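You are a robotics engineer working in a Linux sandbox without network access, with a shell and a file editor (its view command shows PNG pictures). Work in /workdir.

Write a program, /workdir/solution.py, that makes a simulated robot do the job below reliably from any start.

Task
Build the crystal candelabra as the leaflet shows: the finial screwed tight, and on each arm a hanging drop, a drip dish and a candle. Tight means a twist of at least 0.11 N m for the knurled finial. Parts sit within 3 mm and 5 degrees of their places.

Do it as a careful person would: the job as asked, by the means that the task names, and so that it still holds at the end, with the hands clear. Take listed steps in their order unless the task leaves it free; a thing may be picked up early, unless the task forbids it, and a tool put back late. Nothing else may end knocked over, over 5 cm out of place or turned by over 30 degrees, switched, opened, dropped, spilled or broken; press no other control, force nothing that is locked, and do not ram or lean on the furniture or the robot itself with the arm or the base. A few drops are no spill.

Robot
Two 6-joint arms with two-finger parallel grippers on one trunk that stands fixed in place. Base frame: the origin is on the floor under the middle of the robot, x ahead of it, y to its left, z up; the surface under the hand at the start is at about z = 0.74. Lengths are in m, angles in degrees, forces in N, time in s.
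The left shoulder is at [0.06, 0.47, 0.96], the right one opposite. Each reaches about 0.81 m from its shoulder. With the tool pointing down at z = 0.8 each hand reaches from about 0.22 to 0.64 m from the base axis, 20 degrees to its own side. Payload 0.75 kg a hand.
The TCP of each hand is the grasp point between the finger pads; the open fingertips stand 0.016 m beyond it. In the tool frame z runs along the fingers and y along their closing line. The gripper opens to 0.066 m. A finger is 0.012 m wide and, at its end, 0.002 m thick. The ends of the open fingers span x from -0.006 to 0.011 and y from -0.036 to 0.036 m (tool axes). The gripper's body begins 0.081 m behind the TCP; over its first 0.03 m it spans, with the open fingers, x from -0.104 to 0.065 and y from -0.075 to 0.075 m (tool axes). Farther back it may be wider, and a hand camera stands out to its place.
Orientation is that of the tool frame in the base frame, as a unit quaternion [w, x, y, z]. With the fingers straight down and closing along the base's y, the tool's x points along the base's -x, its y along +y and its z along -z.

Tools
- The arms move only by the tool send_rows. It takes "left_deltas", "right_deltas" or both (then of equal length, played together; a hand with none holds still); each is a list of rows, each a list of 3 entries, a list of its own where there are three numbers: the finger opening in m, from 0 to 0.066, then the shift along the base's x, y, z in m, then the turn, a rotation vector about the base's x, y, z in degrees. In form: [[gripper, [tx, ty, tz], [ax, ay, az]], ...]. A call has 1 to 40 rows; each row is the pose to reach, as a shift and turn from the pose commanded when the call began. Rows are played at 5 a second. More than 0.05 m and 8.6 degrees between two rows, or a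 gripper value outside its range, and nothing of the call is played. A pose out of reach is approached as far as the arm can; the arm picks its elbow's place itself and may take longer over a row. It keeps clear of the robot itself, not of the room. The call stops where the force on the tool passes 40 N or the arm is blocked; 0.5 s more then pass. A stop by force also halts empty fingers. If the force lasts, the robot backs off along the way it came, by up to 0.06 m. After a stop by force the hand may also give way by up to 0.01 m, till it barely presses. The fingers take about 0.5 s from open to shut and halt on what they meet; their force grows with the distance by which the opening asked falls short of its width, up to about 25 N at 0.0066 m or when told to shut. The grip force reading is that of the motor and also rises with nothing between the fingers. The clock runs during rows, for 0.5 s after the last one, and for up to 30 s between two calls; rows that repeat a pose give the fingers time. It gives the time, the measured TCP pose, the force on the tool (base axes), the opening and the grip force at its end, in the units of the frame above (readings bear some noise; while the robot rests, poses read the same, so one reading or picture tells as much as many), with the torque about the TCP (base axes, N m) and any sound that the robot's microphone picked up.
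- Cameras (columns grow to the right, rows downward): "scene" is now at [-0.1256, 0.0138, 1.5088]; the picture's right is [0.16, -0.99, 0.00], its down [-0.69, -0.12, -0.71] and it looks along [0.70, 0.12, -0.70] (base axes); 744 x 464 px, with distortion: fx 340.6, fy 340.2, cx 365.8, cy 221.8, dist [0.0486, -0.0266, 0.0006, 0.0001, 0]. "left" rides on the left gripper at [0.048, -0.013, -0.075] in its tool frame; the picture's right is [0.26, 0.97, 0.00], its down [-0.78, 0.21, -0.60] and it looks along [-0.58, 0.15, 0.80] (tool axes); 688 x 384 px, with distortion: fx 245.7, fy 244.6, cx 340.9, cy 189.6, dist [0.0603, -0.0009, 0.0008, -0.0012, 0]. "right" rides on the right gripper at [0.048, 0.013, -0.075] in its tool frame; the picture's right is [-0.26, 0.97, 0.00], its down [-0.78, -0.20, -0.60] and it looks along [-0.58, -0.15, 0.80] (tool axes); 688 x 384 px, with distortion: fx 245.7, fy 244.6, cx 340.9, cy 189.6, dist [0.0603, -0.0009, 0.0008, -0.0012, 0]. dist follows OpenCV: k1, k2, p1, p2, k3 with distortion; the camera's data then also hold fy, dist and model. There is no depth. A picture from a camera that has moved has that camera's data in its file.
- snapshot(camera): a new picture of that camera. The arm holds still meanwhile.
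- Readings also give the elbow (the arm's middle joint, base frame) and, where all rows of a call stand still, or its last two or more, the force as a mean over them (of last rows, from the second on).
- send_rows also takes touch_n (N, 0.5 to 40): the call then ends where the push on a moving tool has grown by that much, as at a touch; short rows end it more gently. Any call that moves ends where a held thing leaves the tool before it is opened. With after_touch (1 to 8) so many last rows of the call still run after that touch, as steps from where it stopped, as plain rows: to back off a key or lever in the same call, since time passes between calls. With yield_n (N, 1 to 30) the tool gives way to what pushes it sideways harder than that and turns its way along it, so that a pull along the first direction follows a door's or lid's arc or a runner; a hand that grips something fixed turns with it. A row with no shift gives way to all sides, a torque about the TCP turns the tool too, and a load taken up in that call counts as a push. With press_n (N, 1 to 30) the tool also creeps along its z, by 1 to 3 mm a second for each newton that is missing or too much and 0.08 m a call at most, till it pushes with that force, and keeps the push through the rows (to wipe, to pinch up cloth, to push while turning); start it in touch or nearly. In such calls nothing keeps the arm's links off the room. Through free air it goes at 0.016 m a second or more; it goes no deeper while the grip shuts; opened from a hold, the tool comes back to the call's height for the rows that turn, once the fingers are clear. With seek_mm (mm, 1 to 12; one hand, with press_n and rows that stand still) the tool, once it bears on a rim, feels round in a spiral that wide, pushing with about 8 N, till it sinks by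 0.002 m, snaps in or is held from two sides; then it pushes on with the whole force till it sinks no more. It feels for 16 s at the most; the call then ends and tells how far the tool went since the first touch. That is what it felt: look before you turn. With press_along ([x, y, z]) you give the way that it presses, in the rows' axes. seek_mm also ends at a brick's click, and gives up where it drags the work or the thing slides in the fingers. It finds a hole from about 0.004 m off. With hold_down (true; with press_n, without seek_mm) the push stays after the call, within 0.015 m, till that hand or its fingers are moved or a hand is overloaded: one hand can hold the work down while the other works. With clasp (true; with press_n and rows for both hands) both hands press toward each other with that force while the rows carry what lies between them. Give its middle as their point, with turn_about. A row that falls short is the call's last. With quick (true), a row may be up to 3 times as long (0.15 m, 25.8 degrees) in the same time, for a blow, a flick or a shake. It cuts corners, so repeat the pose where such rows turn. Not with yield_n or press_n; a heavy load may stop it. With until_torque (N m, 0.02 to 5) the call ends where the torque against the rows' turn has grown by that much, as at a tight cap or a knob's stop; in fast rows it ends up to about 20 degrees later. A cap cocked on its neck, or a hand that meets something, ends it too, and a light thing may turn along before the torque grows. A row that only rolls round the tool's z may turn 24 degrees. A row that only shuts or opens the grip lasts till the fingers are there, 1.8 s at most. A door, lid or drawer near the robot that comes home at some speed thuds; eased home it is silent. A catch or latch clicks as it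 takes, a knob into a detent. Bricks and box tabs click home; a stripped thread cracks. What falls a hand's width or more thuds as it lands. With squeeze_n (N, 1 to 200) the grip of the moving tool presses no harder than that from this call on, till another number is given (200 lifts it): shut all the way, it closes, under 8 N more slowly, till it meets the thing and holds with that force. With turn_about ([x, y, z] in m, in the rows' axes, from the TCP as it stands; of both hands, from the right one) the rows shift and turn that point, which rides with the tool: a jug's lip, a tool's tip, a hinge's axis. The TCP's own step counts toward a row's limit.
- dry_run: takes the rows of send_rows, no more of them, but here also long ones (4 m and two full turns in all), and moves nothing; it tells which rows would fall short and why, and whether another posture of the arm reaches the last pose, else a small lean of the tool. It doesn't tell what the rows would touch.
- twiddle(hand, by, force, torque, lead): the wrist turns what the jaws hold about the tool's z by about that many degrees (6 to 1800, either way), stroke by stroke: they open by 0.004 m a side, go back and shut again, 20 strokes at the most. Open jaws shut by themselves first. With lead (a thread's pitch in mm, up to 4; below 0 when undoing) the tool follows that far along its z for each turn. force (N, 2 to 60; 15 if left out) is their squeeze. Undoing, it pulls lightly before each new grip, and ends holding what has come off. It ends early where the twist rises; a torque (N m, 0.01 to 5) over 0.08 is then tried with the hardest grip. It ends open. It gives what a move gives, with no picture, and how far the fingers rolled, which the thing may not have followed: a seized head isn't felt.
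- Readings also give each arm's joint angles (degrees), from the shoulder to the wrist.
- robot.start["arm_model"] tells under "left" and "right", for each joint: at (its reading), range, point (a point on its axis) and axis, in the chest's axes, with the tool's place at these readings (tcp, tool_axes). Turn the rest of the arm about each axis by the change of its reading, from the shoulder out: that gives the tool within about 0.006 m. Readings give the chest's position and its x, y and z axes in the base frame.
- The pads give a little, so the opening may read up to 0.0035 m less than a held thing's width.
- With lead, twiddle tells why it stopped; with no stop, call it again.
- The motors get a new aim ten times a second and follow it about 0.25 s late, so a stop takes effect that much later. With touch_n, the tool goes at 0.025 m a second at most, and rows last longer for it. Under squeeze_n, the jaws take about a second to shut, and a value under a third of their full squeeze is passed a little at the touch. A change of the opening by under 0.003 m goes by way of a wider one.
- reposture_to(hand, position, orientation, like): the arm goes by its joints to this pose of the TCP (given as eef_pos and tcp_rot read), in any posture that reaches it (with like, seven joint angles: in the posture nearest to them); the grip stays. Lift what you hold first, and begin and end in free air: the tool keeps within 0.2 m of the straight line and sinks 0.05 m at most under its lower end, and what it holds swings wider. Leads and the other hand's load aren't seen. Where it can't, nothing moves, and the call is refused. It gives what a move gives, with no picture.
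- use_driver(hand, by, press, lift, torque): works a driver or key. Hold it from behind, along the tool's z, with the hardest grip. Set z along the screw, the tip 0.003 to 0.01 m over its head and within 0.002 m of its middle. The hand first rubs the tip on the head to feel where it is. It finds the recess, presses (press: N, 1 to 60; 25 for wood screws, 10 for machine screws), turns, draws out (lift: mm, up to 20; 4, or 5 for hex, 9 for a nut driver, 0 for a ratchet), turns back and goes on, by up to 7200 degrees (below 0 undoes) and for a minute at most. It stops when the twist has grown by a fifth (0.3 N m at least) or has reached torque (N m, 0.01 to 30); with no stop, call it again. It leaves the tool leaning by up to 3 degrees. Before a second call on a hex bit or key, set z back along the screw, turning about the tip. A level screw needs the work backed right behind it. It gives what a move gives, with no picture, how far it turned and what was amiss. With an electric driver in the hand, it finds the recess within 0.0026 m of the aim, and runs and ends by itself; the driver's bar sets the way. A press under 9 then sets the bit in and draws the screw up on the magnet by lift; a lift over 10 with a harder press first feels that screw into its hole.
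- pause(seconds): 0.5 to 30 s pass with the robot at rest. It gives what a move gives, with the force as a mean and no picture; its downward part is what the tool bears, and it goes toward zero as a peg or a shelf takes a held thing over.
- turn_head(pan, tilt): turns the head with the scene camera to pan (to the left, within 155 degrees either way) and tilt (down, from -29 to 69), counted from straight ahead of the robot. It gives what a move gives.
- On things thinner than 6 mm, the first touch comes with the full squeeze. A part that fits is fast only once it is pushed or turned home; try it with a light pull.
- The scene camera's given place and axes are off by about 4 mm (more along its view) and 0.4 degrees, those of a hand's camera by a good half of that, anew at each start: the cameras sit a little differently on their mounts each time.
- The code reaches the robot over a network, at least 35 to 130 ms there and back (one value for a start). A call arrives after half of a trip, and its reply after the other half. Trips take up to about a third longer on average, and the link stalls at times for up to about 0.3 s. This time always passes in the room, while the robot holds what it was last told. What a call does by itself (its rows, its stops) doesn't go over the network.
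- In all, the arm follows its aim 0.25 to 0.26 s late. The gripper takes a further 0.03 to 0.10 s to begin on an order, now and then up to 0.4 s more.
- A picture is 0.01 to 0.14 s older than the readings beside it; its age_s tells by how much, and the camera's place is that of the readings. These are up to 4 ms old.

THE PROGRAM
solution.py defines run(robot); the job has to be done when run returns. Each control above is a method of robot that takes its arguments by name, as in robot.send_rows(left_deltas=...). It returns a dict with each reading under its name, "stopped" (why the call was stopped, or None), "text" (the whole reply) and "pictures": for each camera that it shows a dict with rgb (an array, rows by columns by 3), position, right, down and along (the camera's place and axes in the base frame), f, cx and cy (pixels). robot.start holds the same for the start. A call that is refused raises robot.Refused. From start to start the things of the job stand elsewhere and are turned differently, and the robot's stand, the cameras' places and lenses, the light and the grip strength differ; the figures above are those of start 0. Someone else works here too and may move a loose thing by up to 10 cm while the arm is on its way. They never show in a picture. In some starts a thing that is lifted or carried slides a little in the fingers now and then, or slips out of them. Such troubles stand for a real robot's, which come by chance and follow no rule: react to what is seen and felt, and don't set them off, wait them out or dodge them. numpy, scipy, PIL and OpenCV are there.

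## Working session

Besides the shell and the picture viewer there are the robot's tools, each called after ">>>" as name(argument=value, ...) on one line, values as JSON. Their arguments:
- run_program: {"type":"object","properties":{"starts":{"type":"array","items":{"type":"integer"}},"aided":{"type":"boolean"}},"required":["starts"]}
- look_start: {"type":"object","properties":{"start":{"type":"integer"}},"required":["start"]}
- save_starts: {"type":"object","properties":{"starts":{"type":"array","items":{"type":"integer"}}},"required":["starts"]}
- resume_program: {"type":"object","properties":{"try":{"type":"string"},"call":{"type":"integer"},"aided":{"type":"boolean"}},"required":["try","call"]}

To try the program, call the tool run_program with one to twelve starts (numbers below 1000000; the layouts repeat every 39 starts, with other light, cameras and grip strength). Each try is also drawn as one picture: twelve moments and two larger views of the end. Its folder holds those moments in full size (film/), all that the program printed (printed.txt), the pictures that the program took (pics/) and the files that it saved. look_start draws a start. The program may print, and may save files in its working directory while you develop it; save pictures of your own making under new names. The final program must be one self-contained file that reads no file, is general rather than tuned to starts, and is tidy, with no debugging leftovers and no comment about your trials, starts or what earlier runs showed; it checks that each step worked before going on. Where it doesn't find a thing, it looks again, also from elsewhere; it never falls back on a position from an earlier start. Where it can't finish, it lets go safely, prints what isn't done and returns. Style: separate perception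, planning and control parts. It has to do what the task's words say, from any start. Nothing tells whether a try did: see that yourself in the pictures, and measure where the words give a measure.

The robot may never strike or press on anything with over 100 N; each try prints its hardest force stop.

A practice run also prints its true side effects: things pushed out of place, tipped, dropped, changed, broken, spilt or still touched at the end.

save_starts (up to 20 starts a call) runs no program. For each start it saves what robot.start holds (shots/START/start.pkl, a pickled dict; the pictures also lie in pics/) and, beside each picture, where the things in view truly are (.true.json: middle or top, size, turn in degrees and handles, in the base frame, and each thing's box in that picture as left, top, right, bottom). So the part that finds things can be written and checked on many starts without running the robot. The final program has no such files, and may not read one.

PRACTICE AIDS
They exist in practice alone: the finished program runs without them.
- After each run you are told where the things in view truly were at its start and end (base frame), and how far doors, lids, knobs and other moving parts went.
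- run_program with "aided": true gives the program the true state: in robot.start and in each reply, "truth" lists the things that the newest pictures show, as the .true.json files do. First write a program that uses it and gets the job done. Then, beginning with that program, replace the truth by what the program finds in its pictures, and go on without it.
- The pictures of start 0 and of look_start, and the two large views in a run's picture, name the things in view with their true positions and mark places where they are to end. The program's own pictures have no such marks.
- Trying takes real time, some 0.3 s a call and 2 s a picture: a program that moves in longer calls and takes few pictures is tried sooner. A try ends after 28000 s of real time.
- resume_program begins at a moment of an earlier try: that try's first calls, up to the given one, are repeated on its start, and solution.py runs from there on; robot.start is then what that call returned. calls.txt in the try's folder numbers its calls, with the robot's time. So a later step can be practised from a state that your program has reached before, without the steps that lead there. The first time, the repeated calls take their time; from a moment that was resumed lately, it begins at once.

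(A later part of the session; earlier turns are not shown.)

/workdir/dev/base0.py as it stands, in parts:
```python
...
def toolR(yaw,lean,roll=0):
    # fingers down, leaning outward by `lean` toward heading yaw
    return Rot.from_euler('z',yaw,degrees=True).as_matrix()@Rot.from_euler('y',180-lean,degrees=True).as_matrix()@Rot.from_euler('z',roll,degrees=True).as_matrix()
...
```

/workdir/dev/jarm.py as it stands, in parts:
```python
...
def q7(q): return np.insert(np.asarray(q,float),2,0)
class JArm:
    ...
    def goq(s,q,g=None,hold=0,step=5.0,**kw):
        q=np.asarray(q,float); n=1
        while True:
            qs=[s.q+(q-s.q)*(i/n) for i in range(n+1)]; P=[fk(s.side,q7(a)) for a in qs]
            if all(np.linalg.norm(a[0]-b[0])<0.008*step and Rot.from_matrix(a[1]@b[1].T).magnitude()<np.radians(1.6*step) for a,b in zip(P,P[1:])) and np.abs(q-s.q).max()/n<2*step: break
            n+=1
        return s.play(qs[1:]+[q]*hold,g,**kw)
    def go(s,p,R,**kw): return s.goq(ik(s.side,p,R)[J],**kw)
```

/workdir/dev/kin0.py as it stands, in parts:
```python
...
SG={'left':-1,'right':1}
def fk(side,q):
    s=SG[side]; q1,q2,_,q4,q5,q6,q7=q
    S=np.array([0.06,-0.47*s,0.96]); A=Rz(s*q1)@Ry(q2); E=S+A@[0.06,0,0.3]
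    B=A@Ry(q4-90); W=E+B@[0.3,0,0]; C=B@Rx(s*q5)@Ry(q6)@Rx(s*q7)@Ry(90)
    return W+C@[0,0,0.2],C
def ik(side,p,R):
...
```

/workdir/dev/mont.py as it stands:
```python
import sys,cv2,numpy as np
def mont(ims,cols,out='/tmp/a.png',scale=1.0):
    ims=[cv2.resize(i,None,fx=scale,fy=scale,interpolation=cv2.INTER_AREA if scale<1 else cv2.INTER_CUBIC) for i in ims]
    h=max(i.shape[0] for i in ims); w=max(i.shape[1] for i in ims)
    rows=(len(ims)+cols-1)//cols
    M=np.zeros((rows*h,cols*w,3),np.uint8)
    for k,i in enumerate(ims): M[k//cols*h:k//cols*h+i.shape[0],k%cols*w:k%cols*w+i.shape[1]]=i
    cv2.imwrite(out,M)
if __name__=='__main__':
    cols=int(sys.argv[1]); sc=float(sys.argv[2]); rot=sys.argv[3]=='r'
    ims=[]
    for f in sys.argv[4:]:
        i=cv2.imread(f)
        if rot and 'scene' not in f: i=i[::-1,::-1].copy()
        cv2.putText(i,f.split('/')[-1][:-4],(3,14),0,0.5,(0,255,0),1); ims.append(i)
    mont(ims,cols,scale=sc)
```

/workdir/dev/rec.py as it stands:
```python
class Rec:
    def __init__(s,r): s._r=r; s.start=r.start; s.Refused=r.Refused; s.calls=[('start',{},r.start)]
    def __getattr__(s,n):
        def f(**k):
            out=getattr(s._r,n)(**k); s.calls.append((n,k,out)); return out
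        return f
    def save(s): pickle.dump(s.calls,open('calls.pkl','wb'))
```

```bash
cd /workdir; python3 - <<'E'
import pickle,glob
exec(open('/workdir/dev/base0.py').read()); exec(open('/workdir/dev/kin0.py').read())
C=pickle.load(open(sorted(glob.glob('runs/*/calls.pkl'))[-1],'rb'))
np.set_printoptions(suppress=True,linewidth=200,precision=1)
J=[0,1,3,4,5,6]
for i,(n,k,o) in enumerate(C[2:]):
    if 'q' in k: qc=k['q'][-1]
    print(n[:1],qc[1],np.array(o['right_joint angles'])[J]-qc,np.round(o['right_wrist_force']).astype(int))
E
```

```text
s 5.0 [-0.2  1.3 -0.4  1.   0.6 -0.8] [14 -3  3]
p 5.0 [-0.3  1.2 -0.2  1.   0.4 -0.9] [12 -2  2]
p 5.0 [-0.3  1.1 -0.2  1.   0.4 -1. ] [10 -1  2]
p 5.0 [-0.3  1.1 -0.1  1.   0.3 -1. ] [10 -1  1]
s 6.0 [-0.7  0.1 -0.3  1.  -0.1 -1.4] [ 6 -2  3]
s 7.0 [-0.7 -0.8 -0.3  0.7  0.1 -0.8] [ 2 -1  3]
s 6.6 [-0.3 -0.3  0.1  1.3  0.5 -1.1] [-4  2  1]
s 6.199999999999999 [-0.2  0.1  0.5  1.2  0.3 -0.9] [-2  1 -2]
s 5.799999999999999 [-0.3  0.5  0.6  1.3  0.5 -1.1] [-4  2 -5]
s 5.399999999999999 [-0.2  0.9  0.8  1.2  0.2 -1. ] [-2  2 -6]
s 4.999999999999998 [-0.1  1.3  0.3  1.1  0.6 -0.8] [-1  1 -6]
s 4.599999999999998 [-0.2  1.5  0.3  1.3  0.6 -1. ] [ 1  1 -5]
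s 4.1999999999999975 [-0.2  1.5  0.3  1.3  0.6 -1.1] [ 0  0 -4]
s 3.7999999999999976 [-0.3  1.5  0.3  1.5  0.6 -1.2] [ 0  1 -6]
s 3.3999999999999977 [-0.2  1.5  0.4  1.3  0.6 -1.1] [ 1  1 -5]
s 3.7999999999999976 [-0.5  1.  -0.1  1.   0.2 -1. ] [ 5 -2 -1]
s 4.1999999999999975 [-0.5  0.6 -0.4  0.8 -0.1 -0.9] [ 8 -3  2]
s 4.599999999999998 [-0.7  0.2 -0.5  1.1  0.3 -1.1] [ 3 -2  1]
s 4.999999999999998 [-0.5 -0.2 -0.4  0.7 -0.  -0.8] [ 4 -1  4]
s 5.399999999999999 [-0.5 -0.5 -0.3  0.7 -0.1 -0.8] [ 2 -2  4]
s 5.799999999999999 [-0.7 -0.6 -0.1  1.  -0.4 -1.1] [ 2 -1  4]
s 6.199999999999999 [-0.6 -0.7 -0.2  0.8 -0.1 -1. ] [ 2 -1  4]
s 6.6 [-0.5 -0.5 -0.3  0.6  0.  -0.9] [ 2 -1  4]
s 7.0 [-0.7 -0.6 -0.3  0.9 -0.1 -1.1] [ 0 -1  3]
p 7.0 [-0.7 -0.6 -0.1  1.  -0.1 -1.1] [ 1 -1  4]
p 7.0 [-0.7 -0.6 -0.1  1.  -0.1 -1.1] [0 0 2]
s 3.0 [-0.2  1.5  0.4  1.5  0.3 -1. ] [ 0  0 -6]
p 3.0 [-0.3  1.5  0.3  1.5  0.3 -1. ] [ 2  0 -5]
s 3.0 [-0.3  1.4  0.3  1.5  0.3 -1. ] [ 2  0 -5]
s 3.0 [-0.3  1.4  0.2  1.5  0.3 -1. ] [ 2  0 -4]
s 7.0 [-0.6 -0.5 -0.3  1.1 -0.2 -1.3] [ 2 -1  3]
p 7.0 [-0.5 -0.5 -0.3  1.1 -0.1 -1. ] [ 1 -1  3]
s 7.0 [-0.5 -0.4 -0.2  1.1 -0.1 -1. ] [0 0 3]
s 7.0 [-0.5 -0.4 -0.2  1.1 -0.1 -1. ] [ 1 -2  3]
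s 5.5 [-0.1  1.1  0.6  1.   0.6 -0.4] [-2  1 -4]
p 5.5 [-0.1  1.   0.5  1.   0.5 -0.6] [ 0  0 -5]
s 5.5 [-0.1  1.   0.5  1.   0.5 -0.6] [-2  1 -5]
s 5.5 [-0.1  1.   0.4  1.   0.5 -0.6] [-1  2 -4]
s 7.0 [-0.6 -0.5 -0.2  0.7 -0.2 -1.2] [ 3 -1  3]
p 7.0 [-0.6 -0.5 -0.1  0.8 -0.1 -1.1] [ 2 -1  4]
s 7.0 [-0.6 -0.5 -0.1  0.8 -0.1 -1.1] [ 3 -1  2]
s 7.0 [-0.5 -0.5 -0.1  0.8 -0.1 -1.1] [ 2 -1  4]
s 28.0 [-0.1 -0.4  1.   1.2  0.2 -0.8] [-16   3  -4]
p 28.0 [-0.1 -0.2  0.7  1.1  0.2 -0.8] [-17   4  -4]
p 28.0 [-0.1 -0.2  0.6  1.   0.2 -0.8] [-14   2  -3]
p 28.0 [-0.1 -0.2  0.6  1.   0.2 -0.8] [-12   3  -4]
s 29.0 [-0.4 -0.3 -0.1  0.7 -0.3 -0.6] [-1  0  2]
s 30.0 [-0.5 -0.4  0.1  1.  -0.6 -1.1] [2 0 4]
s 29.6 [-0.2  0.   0.6  1.4 -0.1 -0.9] [-11   3  -3]
s 29.200000000000003 [-0.2  0.5  0.5  1.5  0.4 -1. ] [-13   4  -4]
s 28.800000000000004 [-0.1  0.9  0.4  1.1  0.4 -0.8] [-11   2  -5]
s 28.400000000000006 [-0.1  1.3  0.5  1.2  0.3 -1. ] [-4  1 -5]
s 28.000000000000007 [-0.1  1.7  0.3  1.2  0.2 -0.9] [-6  2 -7]
s 27.60000000000001 [-0.2  2.   0.5  1.3  0.2 -0.7] [ 4  0 -1]
s 27.20000000000001 [-0.1  2.3  0.2  1.1  0.2 -0.8] [ 8  0 -2]
s 26.80000000000001 [-0.1  2.4  0.2  1.3  0.3 -0.9] [ 0  1 -6]
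s 26.400000000000013 [-0.2  2.4  0.1  1.5  0.3 -1.1] [-1  2 -7]
s 26.80000000000001 [-0.6  2.  -0.3  1.3 -0.1 -1.4] [17 -4  3]
s 27.20000000000001 [-0.5  1.5 -0.2  1.1 -0.2 -1.2] [16 -4  4]
s 27.60000000000001 [-0.5  1.1 -0.   0.7 -0.5 -0.8] [ 8 -2  2]
s 28.000000000000007 [-0.6  0.7  0.4  1.1 -0.6 -1.1] [12 -3  5]
s 28.400000000000006 [-0.5  0.3  0.3  1.  -0.5 -0.9] [ 8 -2  5]
s 28.800000000000004 [-0.5 -0.1  0.1  1.  -0.4 -1. ] [ 2 -1  3]
s 29.200000000000003 [-0.5 -0.4  0.2  0.8 -0.5 -0.9] [ 0 -1  3]
s 29.6 [-0.5 -0.4  0.1  0.7 -0.5 -0.7] [ 3 -1  4]
s 30.0 [-0.6 -0.4  0.3  0.9 -0.6 -1.1] [ 2 -1  4]
p 30.0 [-0.5 -0.4  0.5  0.9 -0.6 -1. ] [-4  1  0]
p 30.0 [-0.5 -0.4  0.5  0.9 -0.6 -1. ] [-3  0  1]
s 26.0 [-0.2  2.3  0.2  1.5  0.6 -0.8] [ 1  0 -5]
p 26.0 [-0.2  2.2  0.1  1.5  0.4 -0.9] [ 3  0 -4]
s 26.0 [-0.2  2.2  0.1  1.5  0.4 -0.9] [ 3 -1 -4]
s 26.0 [-0.2  2.2  0.   1.5  0.4 -0.9] [ 4 -1 -4]
s 30.0 [-0.7 -0.5  0.2  1.1 -0.7 -1.2] [2 0 4]
p 30.0 [-0.4 -0.4  0.3  1.  -0.5 -0.8] [-1 -1  3]
s 30.0 [-0.4 -0.4  0.3  1.  -0.5 -0.8] [0 0 2]
s 30.0 [-0.4 -0.3  0.3  1.  -0.5 -0.8] [-1  0  3]
s 28.5 [-0.2  1.2  0.8  1.5  0.2 -1. ] [-6  1 -6]
p 28.5 [-0.2  1.2  0.7  1.5  0.  -1.1] [-2  1 -2]
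s 28.5 [-0.2  1.1  0.7  1.5  0.  -1.1] [-1  2 -2]
s 28.5 [-0.2  1.1  0.6  1.4  0.  -1.1] [-1  0 -3]
s 30.0 [-0.5 -0.4  0.2  1.  -0.5 -1.1] [ 3 -1  3]
p 30.0 [-0.5 -0.4  0.2  1.  -0.5 -1.1] [-1  0  4]
s 30.0 [-0.5 -0.4  0.3  1.  -0.4 -1.1] [ 0 -2  3]
s 30.0 [-0.5 -0.3  0.3  1.  -0.4 -1.1] [ 0 -1  2]
```

```bash
cd /workdir
cat > dev/e5.py <<'E'
def look(robot,A,t,dyaw,lean,d,zmin=0.0):
    sh=np.array([0.06,-0.47*SG[A.side]]); yaw=np.degrees(np.arctan2(t[1]-sh[1],t[0]-sh[0]))+dyaw
    for l in range(lean,50,8):
        R=toolR(yaw,l); p=np.array(t)-R@np.array([0.005,0,d]); p[2]=max(p[2],zmin); q=ik(A.side,p,R)
        if q is not None and q[5]>25 and q[5]<120 and q[3]>28: break
    else: return
    A.goq(q[J],step=5.2); robot.snapshot(camera=A.side)
def run(robot):
    robot=Rec(robot)
    T=robot.start['truth']; get=lambda n:[np.array(t['centre']) for t in T if n in t['name']]
    L=JArm(robot,'left'); A=JArm(robot,'right')
    for a,y in ((L,1),(A,-1)):
        p,R=fk(a.side,q7(a.q))
        a.goq(a.q+[0,-15,10,0,0,0]); a.go([0.25,0.55*y,1.1],toolR(20*y,0))
    robot.turn_head(pan=8,tilt=45); robot.snapshot(camera='scene')
    st=get('stand')[0]
    for t in get('scroll'):
        z=0.93 if np.linalg.norm((t-st)[:2])>0.2 else 1.0
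        look(robot,L,t,-35,-18,0.12,z-0.03); look(robot,L,t,35,-5,0.12,z-0.03)
    for t in get('column')+get('finial'):
        if np.linalg.norm((t-st)[:2])>0.2: look(robot,L,t,0,-5,0.12,0.9)
    L.goq(L.q+[0,-15,0,0,0,0])
    look(robot,L,st+[0,0,0.04],0,10,0.14,1.03); look(robot,L,st+[0,0,0.04],30,35,0.16,1.0)
    L.go([0.25,0.55,1.1],toolR(20,0))
    for t in get('dish'):
        if np.linalg.norm((t-st)[:2])>0.25: look(robot,A,t,0,-5,0.14,0.93)
    look(robot,A,get('drop')[1],0,0,0.12,0.93)
    look(robot,A,get('cream')[1],0,25,0.12,0.94)
    A.goq(A.q+[0,-15,0,0,0,0])
    look(robot,A,st+[0,0,0.04],0,25,0.18,1.02)
    robot.save()
E
cat dev/base0.py dev/kin0.py dev/rec.py dev/jarm.py dev/e5.py > solution.py
```

```text
(no output)
```

>>> run_program(starts=[12,16,28,24,3,31], aided=true)

```text
start 12: the program ran to its end; ended at 54 s after 39 calls; force stops 0; side effects: none; picture: runs/008_start12/film.png
truly, at the start (base frame, m): candelabra stand middle [0.414, 0.074, 0.857], turned 62.0 degrees; scroll arm middle [0.331, 0.336, 0.774], turned -138.0 degrees; crystal drop middle [0.335, -0.163, 0.794], turned -92.0 degrees; pink drip dish middle [0.601, -0.375, 0.755], turned -12.0 degrees; cream candle middle [0.545, -0.169, 0.815], turned -92.0 degrees; scroll arm middle [0.457, 0.335, 0.804], turned -86.0 degrees; crystal drop middle [0.333, -0.243, 0.794], turned -92.0 degrees; pink drip dish middle [0.592, -0.044, 0.747], turned 173.0 degrees; cream candle middle [0.543, -0.249, 0.815], turned -92.0 degrees; scroll arm middle [0.648, 0.47, 0.756], turned -70.0 degrees; crystal drop middle [0.331, -0.323, 0.794], turned -92.0 degrees; pink drip dish middle [0.599, -0.292, 0.761], turned 77.0 degrees; cream candle middle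 [0.54, -0.329, 0.815], turned -92.0 degrees; pink glass column middle [0.543, 0.239, 0.792], turned -47.0 degrees; knurled finial middle [0.482, 0.541, 0.765], turned 179.0 degrees; candle board middle [0.443, -0.246, 0.764], turned -92.0 degrees
truly, at the end (base frame, m): candelabra stand middle [0.414, 0.074, 0.857], turned 62.0 degrees; scroll arm middle [0.331, 0.336, 0.774], turned -138.0 degrees; crystal drop middle [0.335, -0.163, 0.794], turned -92.0 degrees; pink drip dish middle [0.601, -0.375, 0.755], turned -12.0 degrees; cream candle middle [0.545, -0.169, 0.815], turned -92.0 degrees; scroll arm middle [0.457, 0.335, 0.804], turned -86.0 degrees; crystal drop middle [0.333, -0.243, 0.794], turned -92.0 degrees; pink drip dish middle [0.592, -0.044, 0.747], turned 173.0 degrees; cream candle middle [0.543, -0.249, 0.815], turned -92.0 degrees; scroll arm middle [0.648, 0.47, 0.756], turned -70.0 degrees; crystal drop middle [0.331, -0.323, 0.794], turned -92.0 degrees; pink drip dish middle [0.599, -0.292, 0.761], turned 77.0 degrees; cream candle middle [0.54, -0.329, 0.815], turned -92.0 degrees; pink glass column middle [0.543, 0.239, 0.792], turned -47.0 degrees; knurled finial middle [0.482, 0.541, 0.765], turned 179.0 degrees; candle board middle [0.443, -0.246, 0.764], turned -92.0 degrees

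start 16: the program ran to its end; ended at 46 s after 39 calls; force stops 0; side effects: none; picture: runs/008_start16/film.png
truly, at the start (base frame, m): candelabra stand middle [0.579, 0.151, 0.857], turned 171.0 degrees; scroll arm middle [0.381, 0.383, 0.804], turned -86.0 degrees; crystal drop middle [0.349, -0.029, 0.794], turned -88.0 degrees; pink drip dish middle [0.4, 0.211, 0.747], turned 11.0 degrees; cream candle middle [0.559, -0.022, 0.815], turned -88.0 degrees; scroll arm middle [0.465, 0.393, 0.775], turned -72.0 degrees; crystal drop middle [0.353, -0.109, 0.794], turned -88.0 degrees; pink drip dish middle [0.447, -0.332, 0.747], turned 157.0 degrees; cream candle middle [0.562, -0.102, 0.815], turned -88.0 degrees; scroll arm middle [0.526, 0.454, 0.77], turned 70.0 degrees; crystal drop middle [0.355, -0.189, 0.794], turned -88.0 degrees; pink drip dish middle [0.63, -0.175, 0.759], turned -179.0 degrees; cream candle middle [0.565, -0.182, 0.815], turned -88.0 degrees; pink glass column middle [0.405, 0.658, 0.792], turned 21.0 degrees; knurled finial middle [0.589, 0.555, 0.779], turned 107.0 degrees; chutney middle [0.41, -0.67, 0.771], turned -103.0 degrees
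truly, at the end (base frame, m): candelabra stand middle [0.579, 0.151, 0.857], turned 171.0 degrees; scroll arm middle [0.381, 0.383, 0.804], turned -86.0 degrees; crystal drop middle [0.349, -0.029, 0.794], turned -88.0 degrees; pink drip dish middle [0.4, 0.211, 0.747], turned 11.0 degrees; cream candle middle [0.559, -0.022, 0.815], turned -88.0 degrees; scroll arm middle [0.465, 0.393, 0.775], turned -72.0 degrees; crystal drop middle [0.353, -0.109, 0.794], turned -88.0 degrees; pink drip dish middle [0.447, -0.332, 0.747], turned 157.0 degrees; cream candle middle [0.562, -0.102, 0.815], turned -88.0 degrees; scroll arm middle [0.526, 0.454, 0.77], turned 70.0 degrees; crystal drop middle [0.355, -0.189, 0.794], turned -88.0 degrees; pink drip dish middle [0.63, -0.175, 0.759], turned -179.0 degrees; cream candle middle [0.565, -0.182, 0.815], turned -88.0 degrees; pink glass column middle [0.405, 0.658, 0.792], turned 21.0 degrees; knurled finial middle [0.589, 0.555, 0.779], turned 107.0 degrees; candle board middle [0.462, -0.105, 0.764], turned -88.0 degrees

start 28: the program ran to its end; ended at 52 s after 37 calls; force stops 0; side effects: none; picture: runs/008_start28/film.png
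truly, at the start (base frame, m): candelabra stand middle [0.394, 0.106, 0.857], turned -12.0 degrees; scroll arm middle [0.283, 0.293, 0.774], turned -84.0 degrees; crystal drop middle [0.333, -0.174, 0.794], turned -90.0 degrees; pink drip dish middle [0.462, -0.092, 0.747], turned -139.0 degrees; cream candle middle [0.544, -0.173, 0.815], turned -90.0 degrees; scroll arm middle [0.441, 0.306, 0.804], turned -90.0 degrees; crystal drop middle [0.334, -0.254, 0.794], turned -90.0 degrees; pink drip dish middle [0.638, -0.248, 0.747], turned 21.0 degrees; cream candle middle [0.544, -0.253, 0.815], turned -90.0 degrees; scroll arm middle [0.559, 0.298, 0.77], turned 10.0 degrees; crystal drop middle [0.335, -0.334, 0.794], turned -90.0 degrees; pink drip dish middle [0.327, -0.103, 0.747], turned -103.0 degrees; cream candle middle [0.544, -0.333, 0.815], turned -90.0 degrees; pink glass column middle [0.457, 0.54, 0.792], turned -73.0 degrees; knurled finial middle [0.537, 0.246, 0.779], turned -119.0 degrees; candle board middle [0.444, -0.253, 0.764], turned -90.0 degrees
truly, at the end (base frame, m): candelabra stand middle [0.394, 0.106, 0.857], turned -12.0 degrees; scroll arm middle [0.283, 0.293, 0.774], turned -84.0 degrees; crystal drop middle [0.333, -0.174, 0.794], turned -90.0 degrees; pink drip dish middle [0.462, -0.092, 0.747], turned -139.0 degrees; cream candle middle [0.544, -0.173, 0.815], turned -90.0 degrees; scroll arm middle [0.441, 0.306, 0.804], turned -90.0 degrees; crystal drop middle [0.334, -0.254, 0.794], turned -90.0 degrees; pink drip dish middle [0.638, -0.248, 0.747], turned 21.0 degrees; cream candle middle [0.544, -0.253, 0.815], turned -90.0 degrees; scroll arm middle [0.559, 0.298, 0.77], turned 10.0 degrees; crystal drop middle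 [0.335, -0.334, 0.794], turned -90.0 degrees; pink drip dish middle [0.327, -0.103, 0.747], turned -103.0 degrees; cream candle middle [0.544, -0.333, 0.815], turned -90.0 degrees; pink glass column middle [0.457, 0.54, 0.792], turned -73.0 degrees; knurled finial middle [0.537, 0.246, 0.779], turned -119.0 degrees; candle board middle [0.444, -0.253, 0.764], turned -90.0 degrees

start 24: the program ran to its end; ended at 49 s after 37 calls; force stops 0; side effects: none; picture: runs/008_start24/film.png
truly, at the start (base frame, m): candelabra stand middle [0.487, 0.024, 0.857], turned 74.0 degrees; scroll arm middle [0.349, 0.328, 0.793], turned 109.0 degrees; crystal drop middle [0.324, -0.176, 0.794], turned -90.0 degrees; pink drip dish middle [0.401, -0.129, 0.759], turned -151.0 degrees; cream candle middle [0.535, -0.175, 0.815], turned -90.0 degrees; scroll arm middle [0.429, 0.329, 0.804], turned -90.0 degrees; crystal drop middle [0.326, -0.256, 0.794], turned -90.0 degrees; pink drip dish middle [0.477, -0.282, 0.761], turned 15.0 degrees; cream candle middle [0.535, -0.255, 0.815], turned -90.0 degrees; scroll arm middle [0.536, 0.401, 0.788], turned 93.0 degrees; crystal drop middle [0.326, -0.336, 0.794], turned -90.0 degrees; pink drip dish middle [0.426, -0.432, 0.747], turned -75.0 degrees; cream candle middle [0.535, -0.335, 0.815], turned -90.0 degrees; pink glass column middle [0.6, 0.173, 0.792], turned 17.0 degrees; knurled finial middle [0.43, 0.439, 0.779], turned -12.0 degrees; candle board middle [0.435, -0.255, 0.764], turned -90.0 degrees
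truly, at the end (base frame, m): candelabra stand middle [0.487, 0.024, 0.857], turned 74.0 degrees; scroll arm middle [0.349, 0.328, 0.793], turned 109.0 degrees; crystal drop middle [0.324, -0.176, 0.794], turned -90.0 degrees; pink drip dish middle [0.401, -0.129, 0.759], turned -151.0 degrees; cream candle middle [0.535, -0.175, 0.815], turned -90.0 degrees; scroll arm middle [0.429, 0.329, 0.804], turned -90.0 degrees; crystal drop middle [0.326, -0.256, 0.794], turned -90.0 degrees; pink drip dish middle [0.477, -0.282, 0.761], turned 15.0 degrees; cream candle middle [0.535, -0.255, 0.815], turned -90.0 degrees; scroll arm middle [0.536, 0.401, 0.788], turned 93.0 degrees; crystal drop middle [0.326, -0.336, 0.794], turned -90.0 degrees; pink drip dish middle [0.426, -0.432, 0.747], turned -75.0 degrees; cream candle middle [0.535, -0.335, 0.815], turned -90.0 degrees; pink glass column middle [0.6, 0.173, 0.792], turned 17.0 degrees; knurled finial middle [0.43, 0.439, 0.779], turned -12.0 degrees; candle board middle [0.435, -0.255, 0.764], turned -90.0 degrees

start 3: the program ran to its end; ended at 51 s after 39 calls; force stops 0; side effects: none; picture: runs/008_start3/film.png
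truly, at the start (base frame, m): candelabra stand middle [0.451, 0.193, 0.857], turned -11.0 degrees; scroll arm middle [0.355, 0.431, 0.804], turned -87.0 degrees; crystal drop middle [0.319, -0.092, 0.794], turned -94.0 degrees; pink drip dish middle [0.552, -0.323, 0.754], turned 5.0 degrees; cream candle middle [0.529, -0.105, 0.815], turned -94.0 degrees; scroll arm middle [0.455, 0.436, 0.804], turned -87.0 degrees; crystal drop middle [0.315, -0.172, 0.794], turned -94.0 degrees; pink drip dish middle [0.352, 0.016, 0.747], turned -40.0 degrees; cream candle middle [0.524, -0.185, 0.815], turned -94.0 degrees; scroll arm middle [0.561, 0.575, 0.768], turned -126.0 degrees; crystal drop middle [0.309, -0.251, 0.794], turned -94.0 degrees; pink drip dish middle [0.435, -0.143, 0.761], turned -96.0 degrees; cream candle middle [0.518, -0.264, 0.815], turned -94.0 degrees; pink glass column middle [0.638, 0.418, 0.792], turned 139.0 degrees; knurled finial middle [0.415, 0.623, 0.753], turned 172.0 degrees; candle board middle [0.424, -0.178, 0.764], turned -94.0 degrees
truly, at the end (base frame, m): candelabra stand middle [0.451, 0.193, 0.857], turned -11.0 degrees; scroll arm middle [0.355, 0.431, 0.804], turned -87.0 degrees; crystal drop middle [0.319, -0.092, 0.794], turned -94.0 degrees; pink drip dish middle [0.552, -0.323, 0.754], turned 5.0 degrees; cream candle middle [0.529, -0.105, 0.815], turned -94.0 degrees; scroll arm middle [0.455, 0.436, 0.804], turned -87.0 degrees; crystal drop middle [0.315, -0.172, 0.794], turned -94.0 degrees; pink drip dish middle [0.352, 0.016, 0.747], turned -40.0 degrees; cream candle middle [0.524, -0.185, 0.815], turned -94.0 degrees; scroll arm middle [0.561, 0.575, 0.768], turned -126.0 degrees; crystal drop middle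 [0.309, -0.251, 0.794], turned -94.0 degrees; pink drip dish middle [0.435, -0.143, 0.761], turned -96.0 degrees; cream candle middle [0.518, -0.264, 0.815], turned -94.0 degrees; pink glass column middle [0.638, 0.418, 0.792], turned 139.0 degrees; knurled finial middle [0.415, 0.623, 0.753], turned 172.0 degrees; candle board middle [0.424, -0.178, 0.764], turned -94.0 degrees

start 31: the program ran to its end; ended at 50 s after 37 calls; force stops 0; side effects: none; picture: runs/008_start31/film.png
truly, at the start (base frame, m): candelabra stand middle [0.393, 0.22, 0.857], turned -7.0 degrees; scroll arm middle [0.282, 0.444, 0.804], turned -83.0 degrees; crystal drop middle [0.28, -0.057, 0.794], turned -89.0 degrees; pink drip dish middle [0.535, 0.134, 0.747], turned -13.0 degrees; cream candle middle [0.491, -0.052, 0.815], turned -89.0 degrees; scroll arm middle [0.419, 0.455, 0.77], turned -105.0 degrees; crystal drop middle [0.283, -0.137, 0.794], turned -89.0 degrees; pink drip dish middle [0.415, 0.07, 0.747], turned 18.0 degrees; cream candle middle [0.492, -0.132, 0.815], turned -89.0 degrees; scroll arm middle [0.548, 0.482, 0.759], turned -85.0 degrees; crystal drop middle [0.285, -0.217, 0.794], turned -89.0 degrees; pink drip dish middle [0.345, -0.23, 0.761], turned 173.0 degrees; cream candle middle [0.494, -0.212, 0.815], turned -89.0 degrees; pink glass column middle [0.51, 0.674, 0.792], turned 26.0 degrees; knurled finial middle [0.251, 0.679, 0.765], turned -38.0 degrees; candle board middle [0.392, -0.134, 0.764], turned -89.0 degrees
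truly, at the end (base frame, m): candelabra stand middle [0.393, 0.22, 0.857], turned -7.0 degrees; scroll arm middle [0.282, 0.444, 0.804], turned -83.0 degrees; crystal drop middle [0.28, -0.057, 0.794], turned -89.0 degrees; pink drip dish middle [0.535, 0.134, 0.747], turned -13.0 degrees; cream candle middle [0.491, -0.052, 0.815], turned -89.0 degrees; scroll arm middle [0.419, 0.455, 0.77], turned -105.0 degrees; crystal drop middle [0.283, -0.137, 0.794], turned -89.0 degrees; pink drip dish middle [0.415, 0.07, 0.747], turned 18.0 degrees; cream candle middle [0.492, -0.132, 0.815], turned -89.0 degrees; scroll arm middle [0.548, 0.482, 0.759], turned -85.0 degrees; crystal drop middle [0.285, -0.217, 0.794], turned -89.0 degrees; pink drip dish middle [0.345, -0.23, 0.761], turned 173.0 degrees; cream candle middle [0.494, -0.212, 0.815], turned -89.0 degrees; pink glass column middle [0.51, 0.674, 0.792], turned 26.0 degrees; knurled finial middle [0.251, 0.679, 0.765], turned -38.0 degrees; arm board middle [0.377, 0.493, 0.764], turned -83.0 degrees
```

```bash
cd /workdir; ls -ld --time-style=full-iso runs/*/calls.pkl runs/*/solution.py | tail -12 | awk '{print $7,$9}'
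```

```text
18:04:32.914487077 runs/008_start12/calls.pkl
18:03:07.539108519 runs/008_start12/solution.py
18:04:28.246487287 runs/008_start16/calls.pkl
18:03:11.331487725 runs/008_start16/solution.py
18:04:30.042487206 runs/008_start24/calls.pkl
18:03:11.086286324 runs/008_start24/solution.py
18:05:03.066485723 runs/008_start28/calls.pkl
18:03:43.287533968 runs/008_start28/solution.py
18:04:33.042487072 runs/008_start3/calls.pkl
18:03:11.232812961 runs/008_start3/solution.py
18:05:06.362485575 runs/008_start31/calls.pkl
18:03:47.659722829 runs/008_start31/solution.py
```

```bash
cd /workdir; python3 - <<'E'
import cv2,sys,pickle
sys.path.insert(0,'dev')
from mont import mont
C=pickle.load(open('runs/006_start0/calls.pkl','rb'))
S=[(i,k['camera'],o['pictures'][k['camera']]['rgb']) for i,(n,k,o) in enumerate(C) if n=='snapshot']
ims=[]
for i,c,im in S[1:]:
    im=im[::-1,::-1,::-1].copy(); cv2.putText(im,f'{i} {c}',(3,24),0,1,(0,255,0),2); ims.append(im)
mont(ims,6,scale=0.45)
E
```

```text
(no output)
```

View /tmp/a.png

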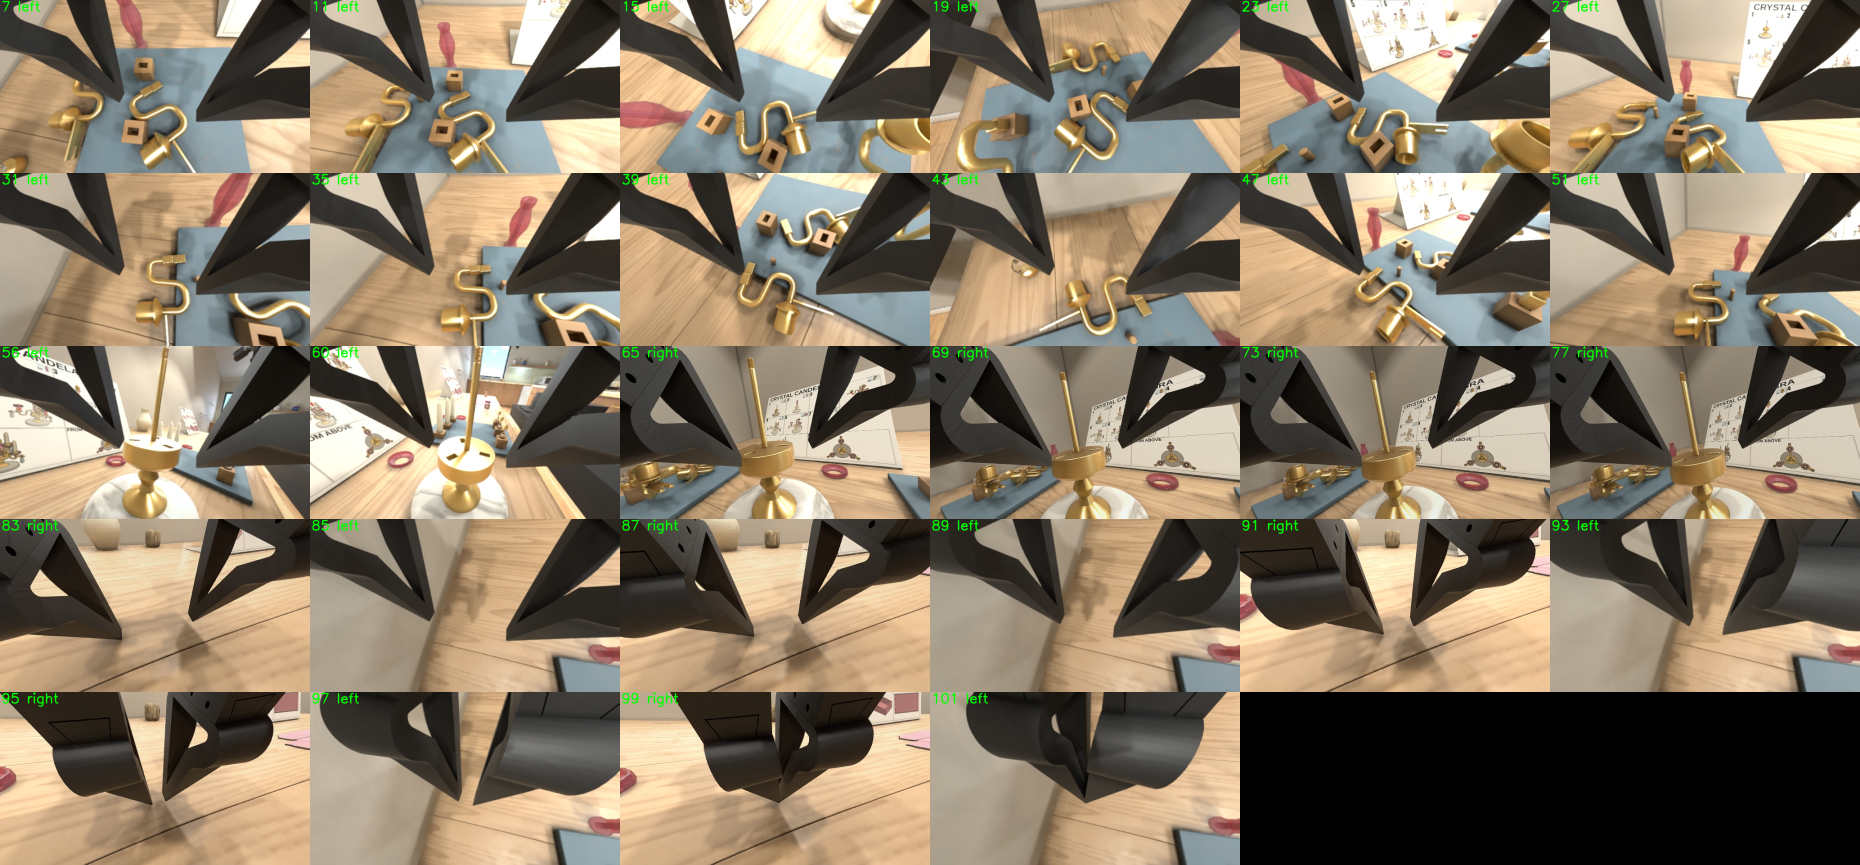

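```bash
cd /workdir && python3 - <<'E'
import cv2,sys,pickle
sys.path.insert(0,'dev')
from mont import mont
C=pickle.load(open('runs/006_start0/calls.pkl','rb'))
def c(i,x,y,w=200):
    o=C[i][2]; im=list(o['pictures'].values())[0]['rgb'][::-1,::-1,::-1]
    y=min(y,384-w//2); return im[y-w//2:y+w//2,x-w//2:x+w//2].copy()
mont([c(31,380,280),c(39,380,270),c(43,370,280),c(23,330,300),c(56,330,280),c(65,330,300)],3,scale=3)
E
```

```text
(no output)
```

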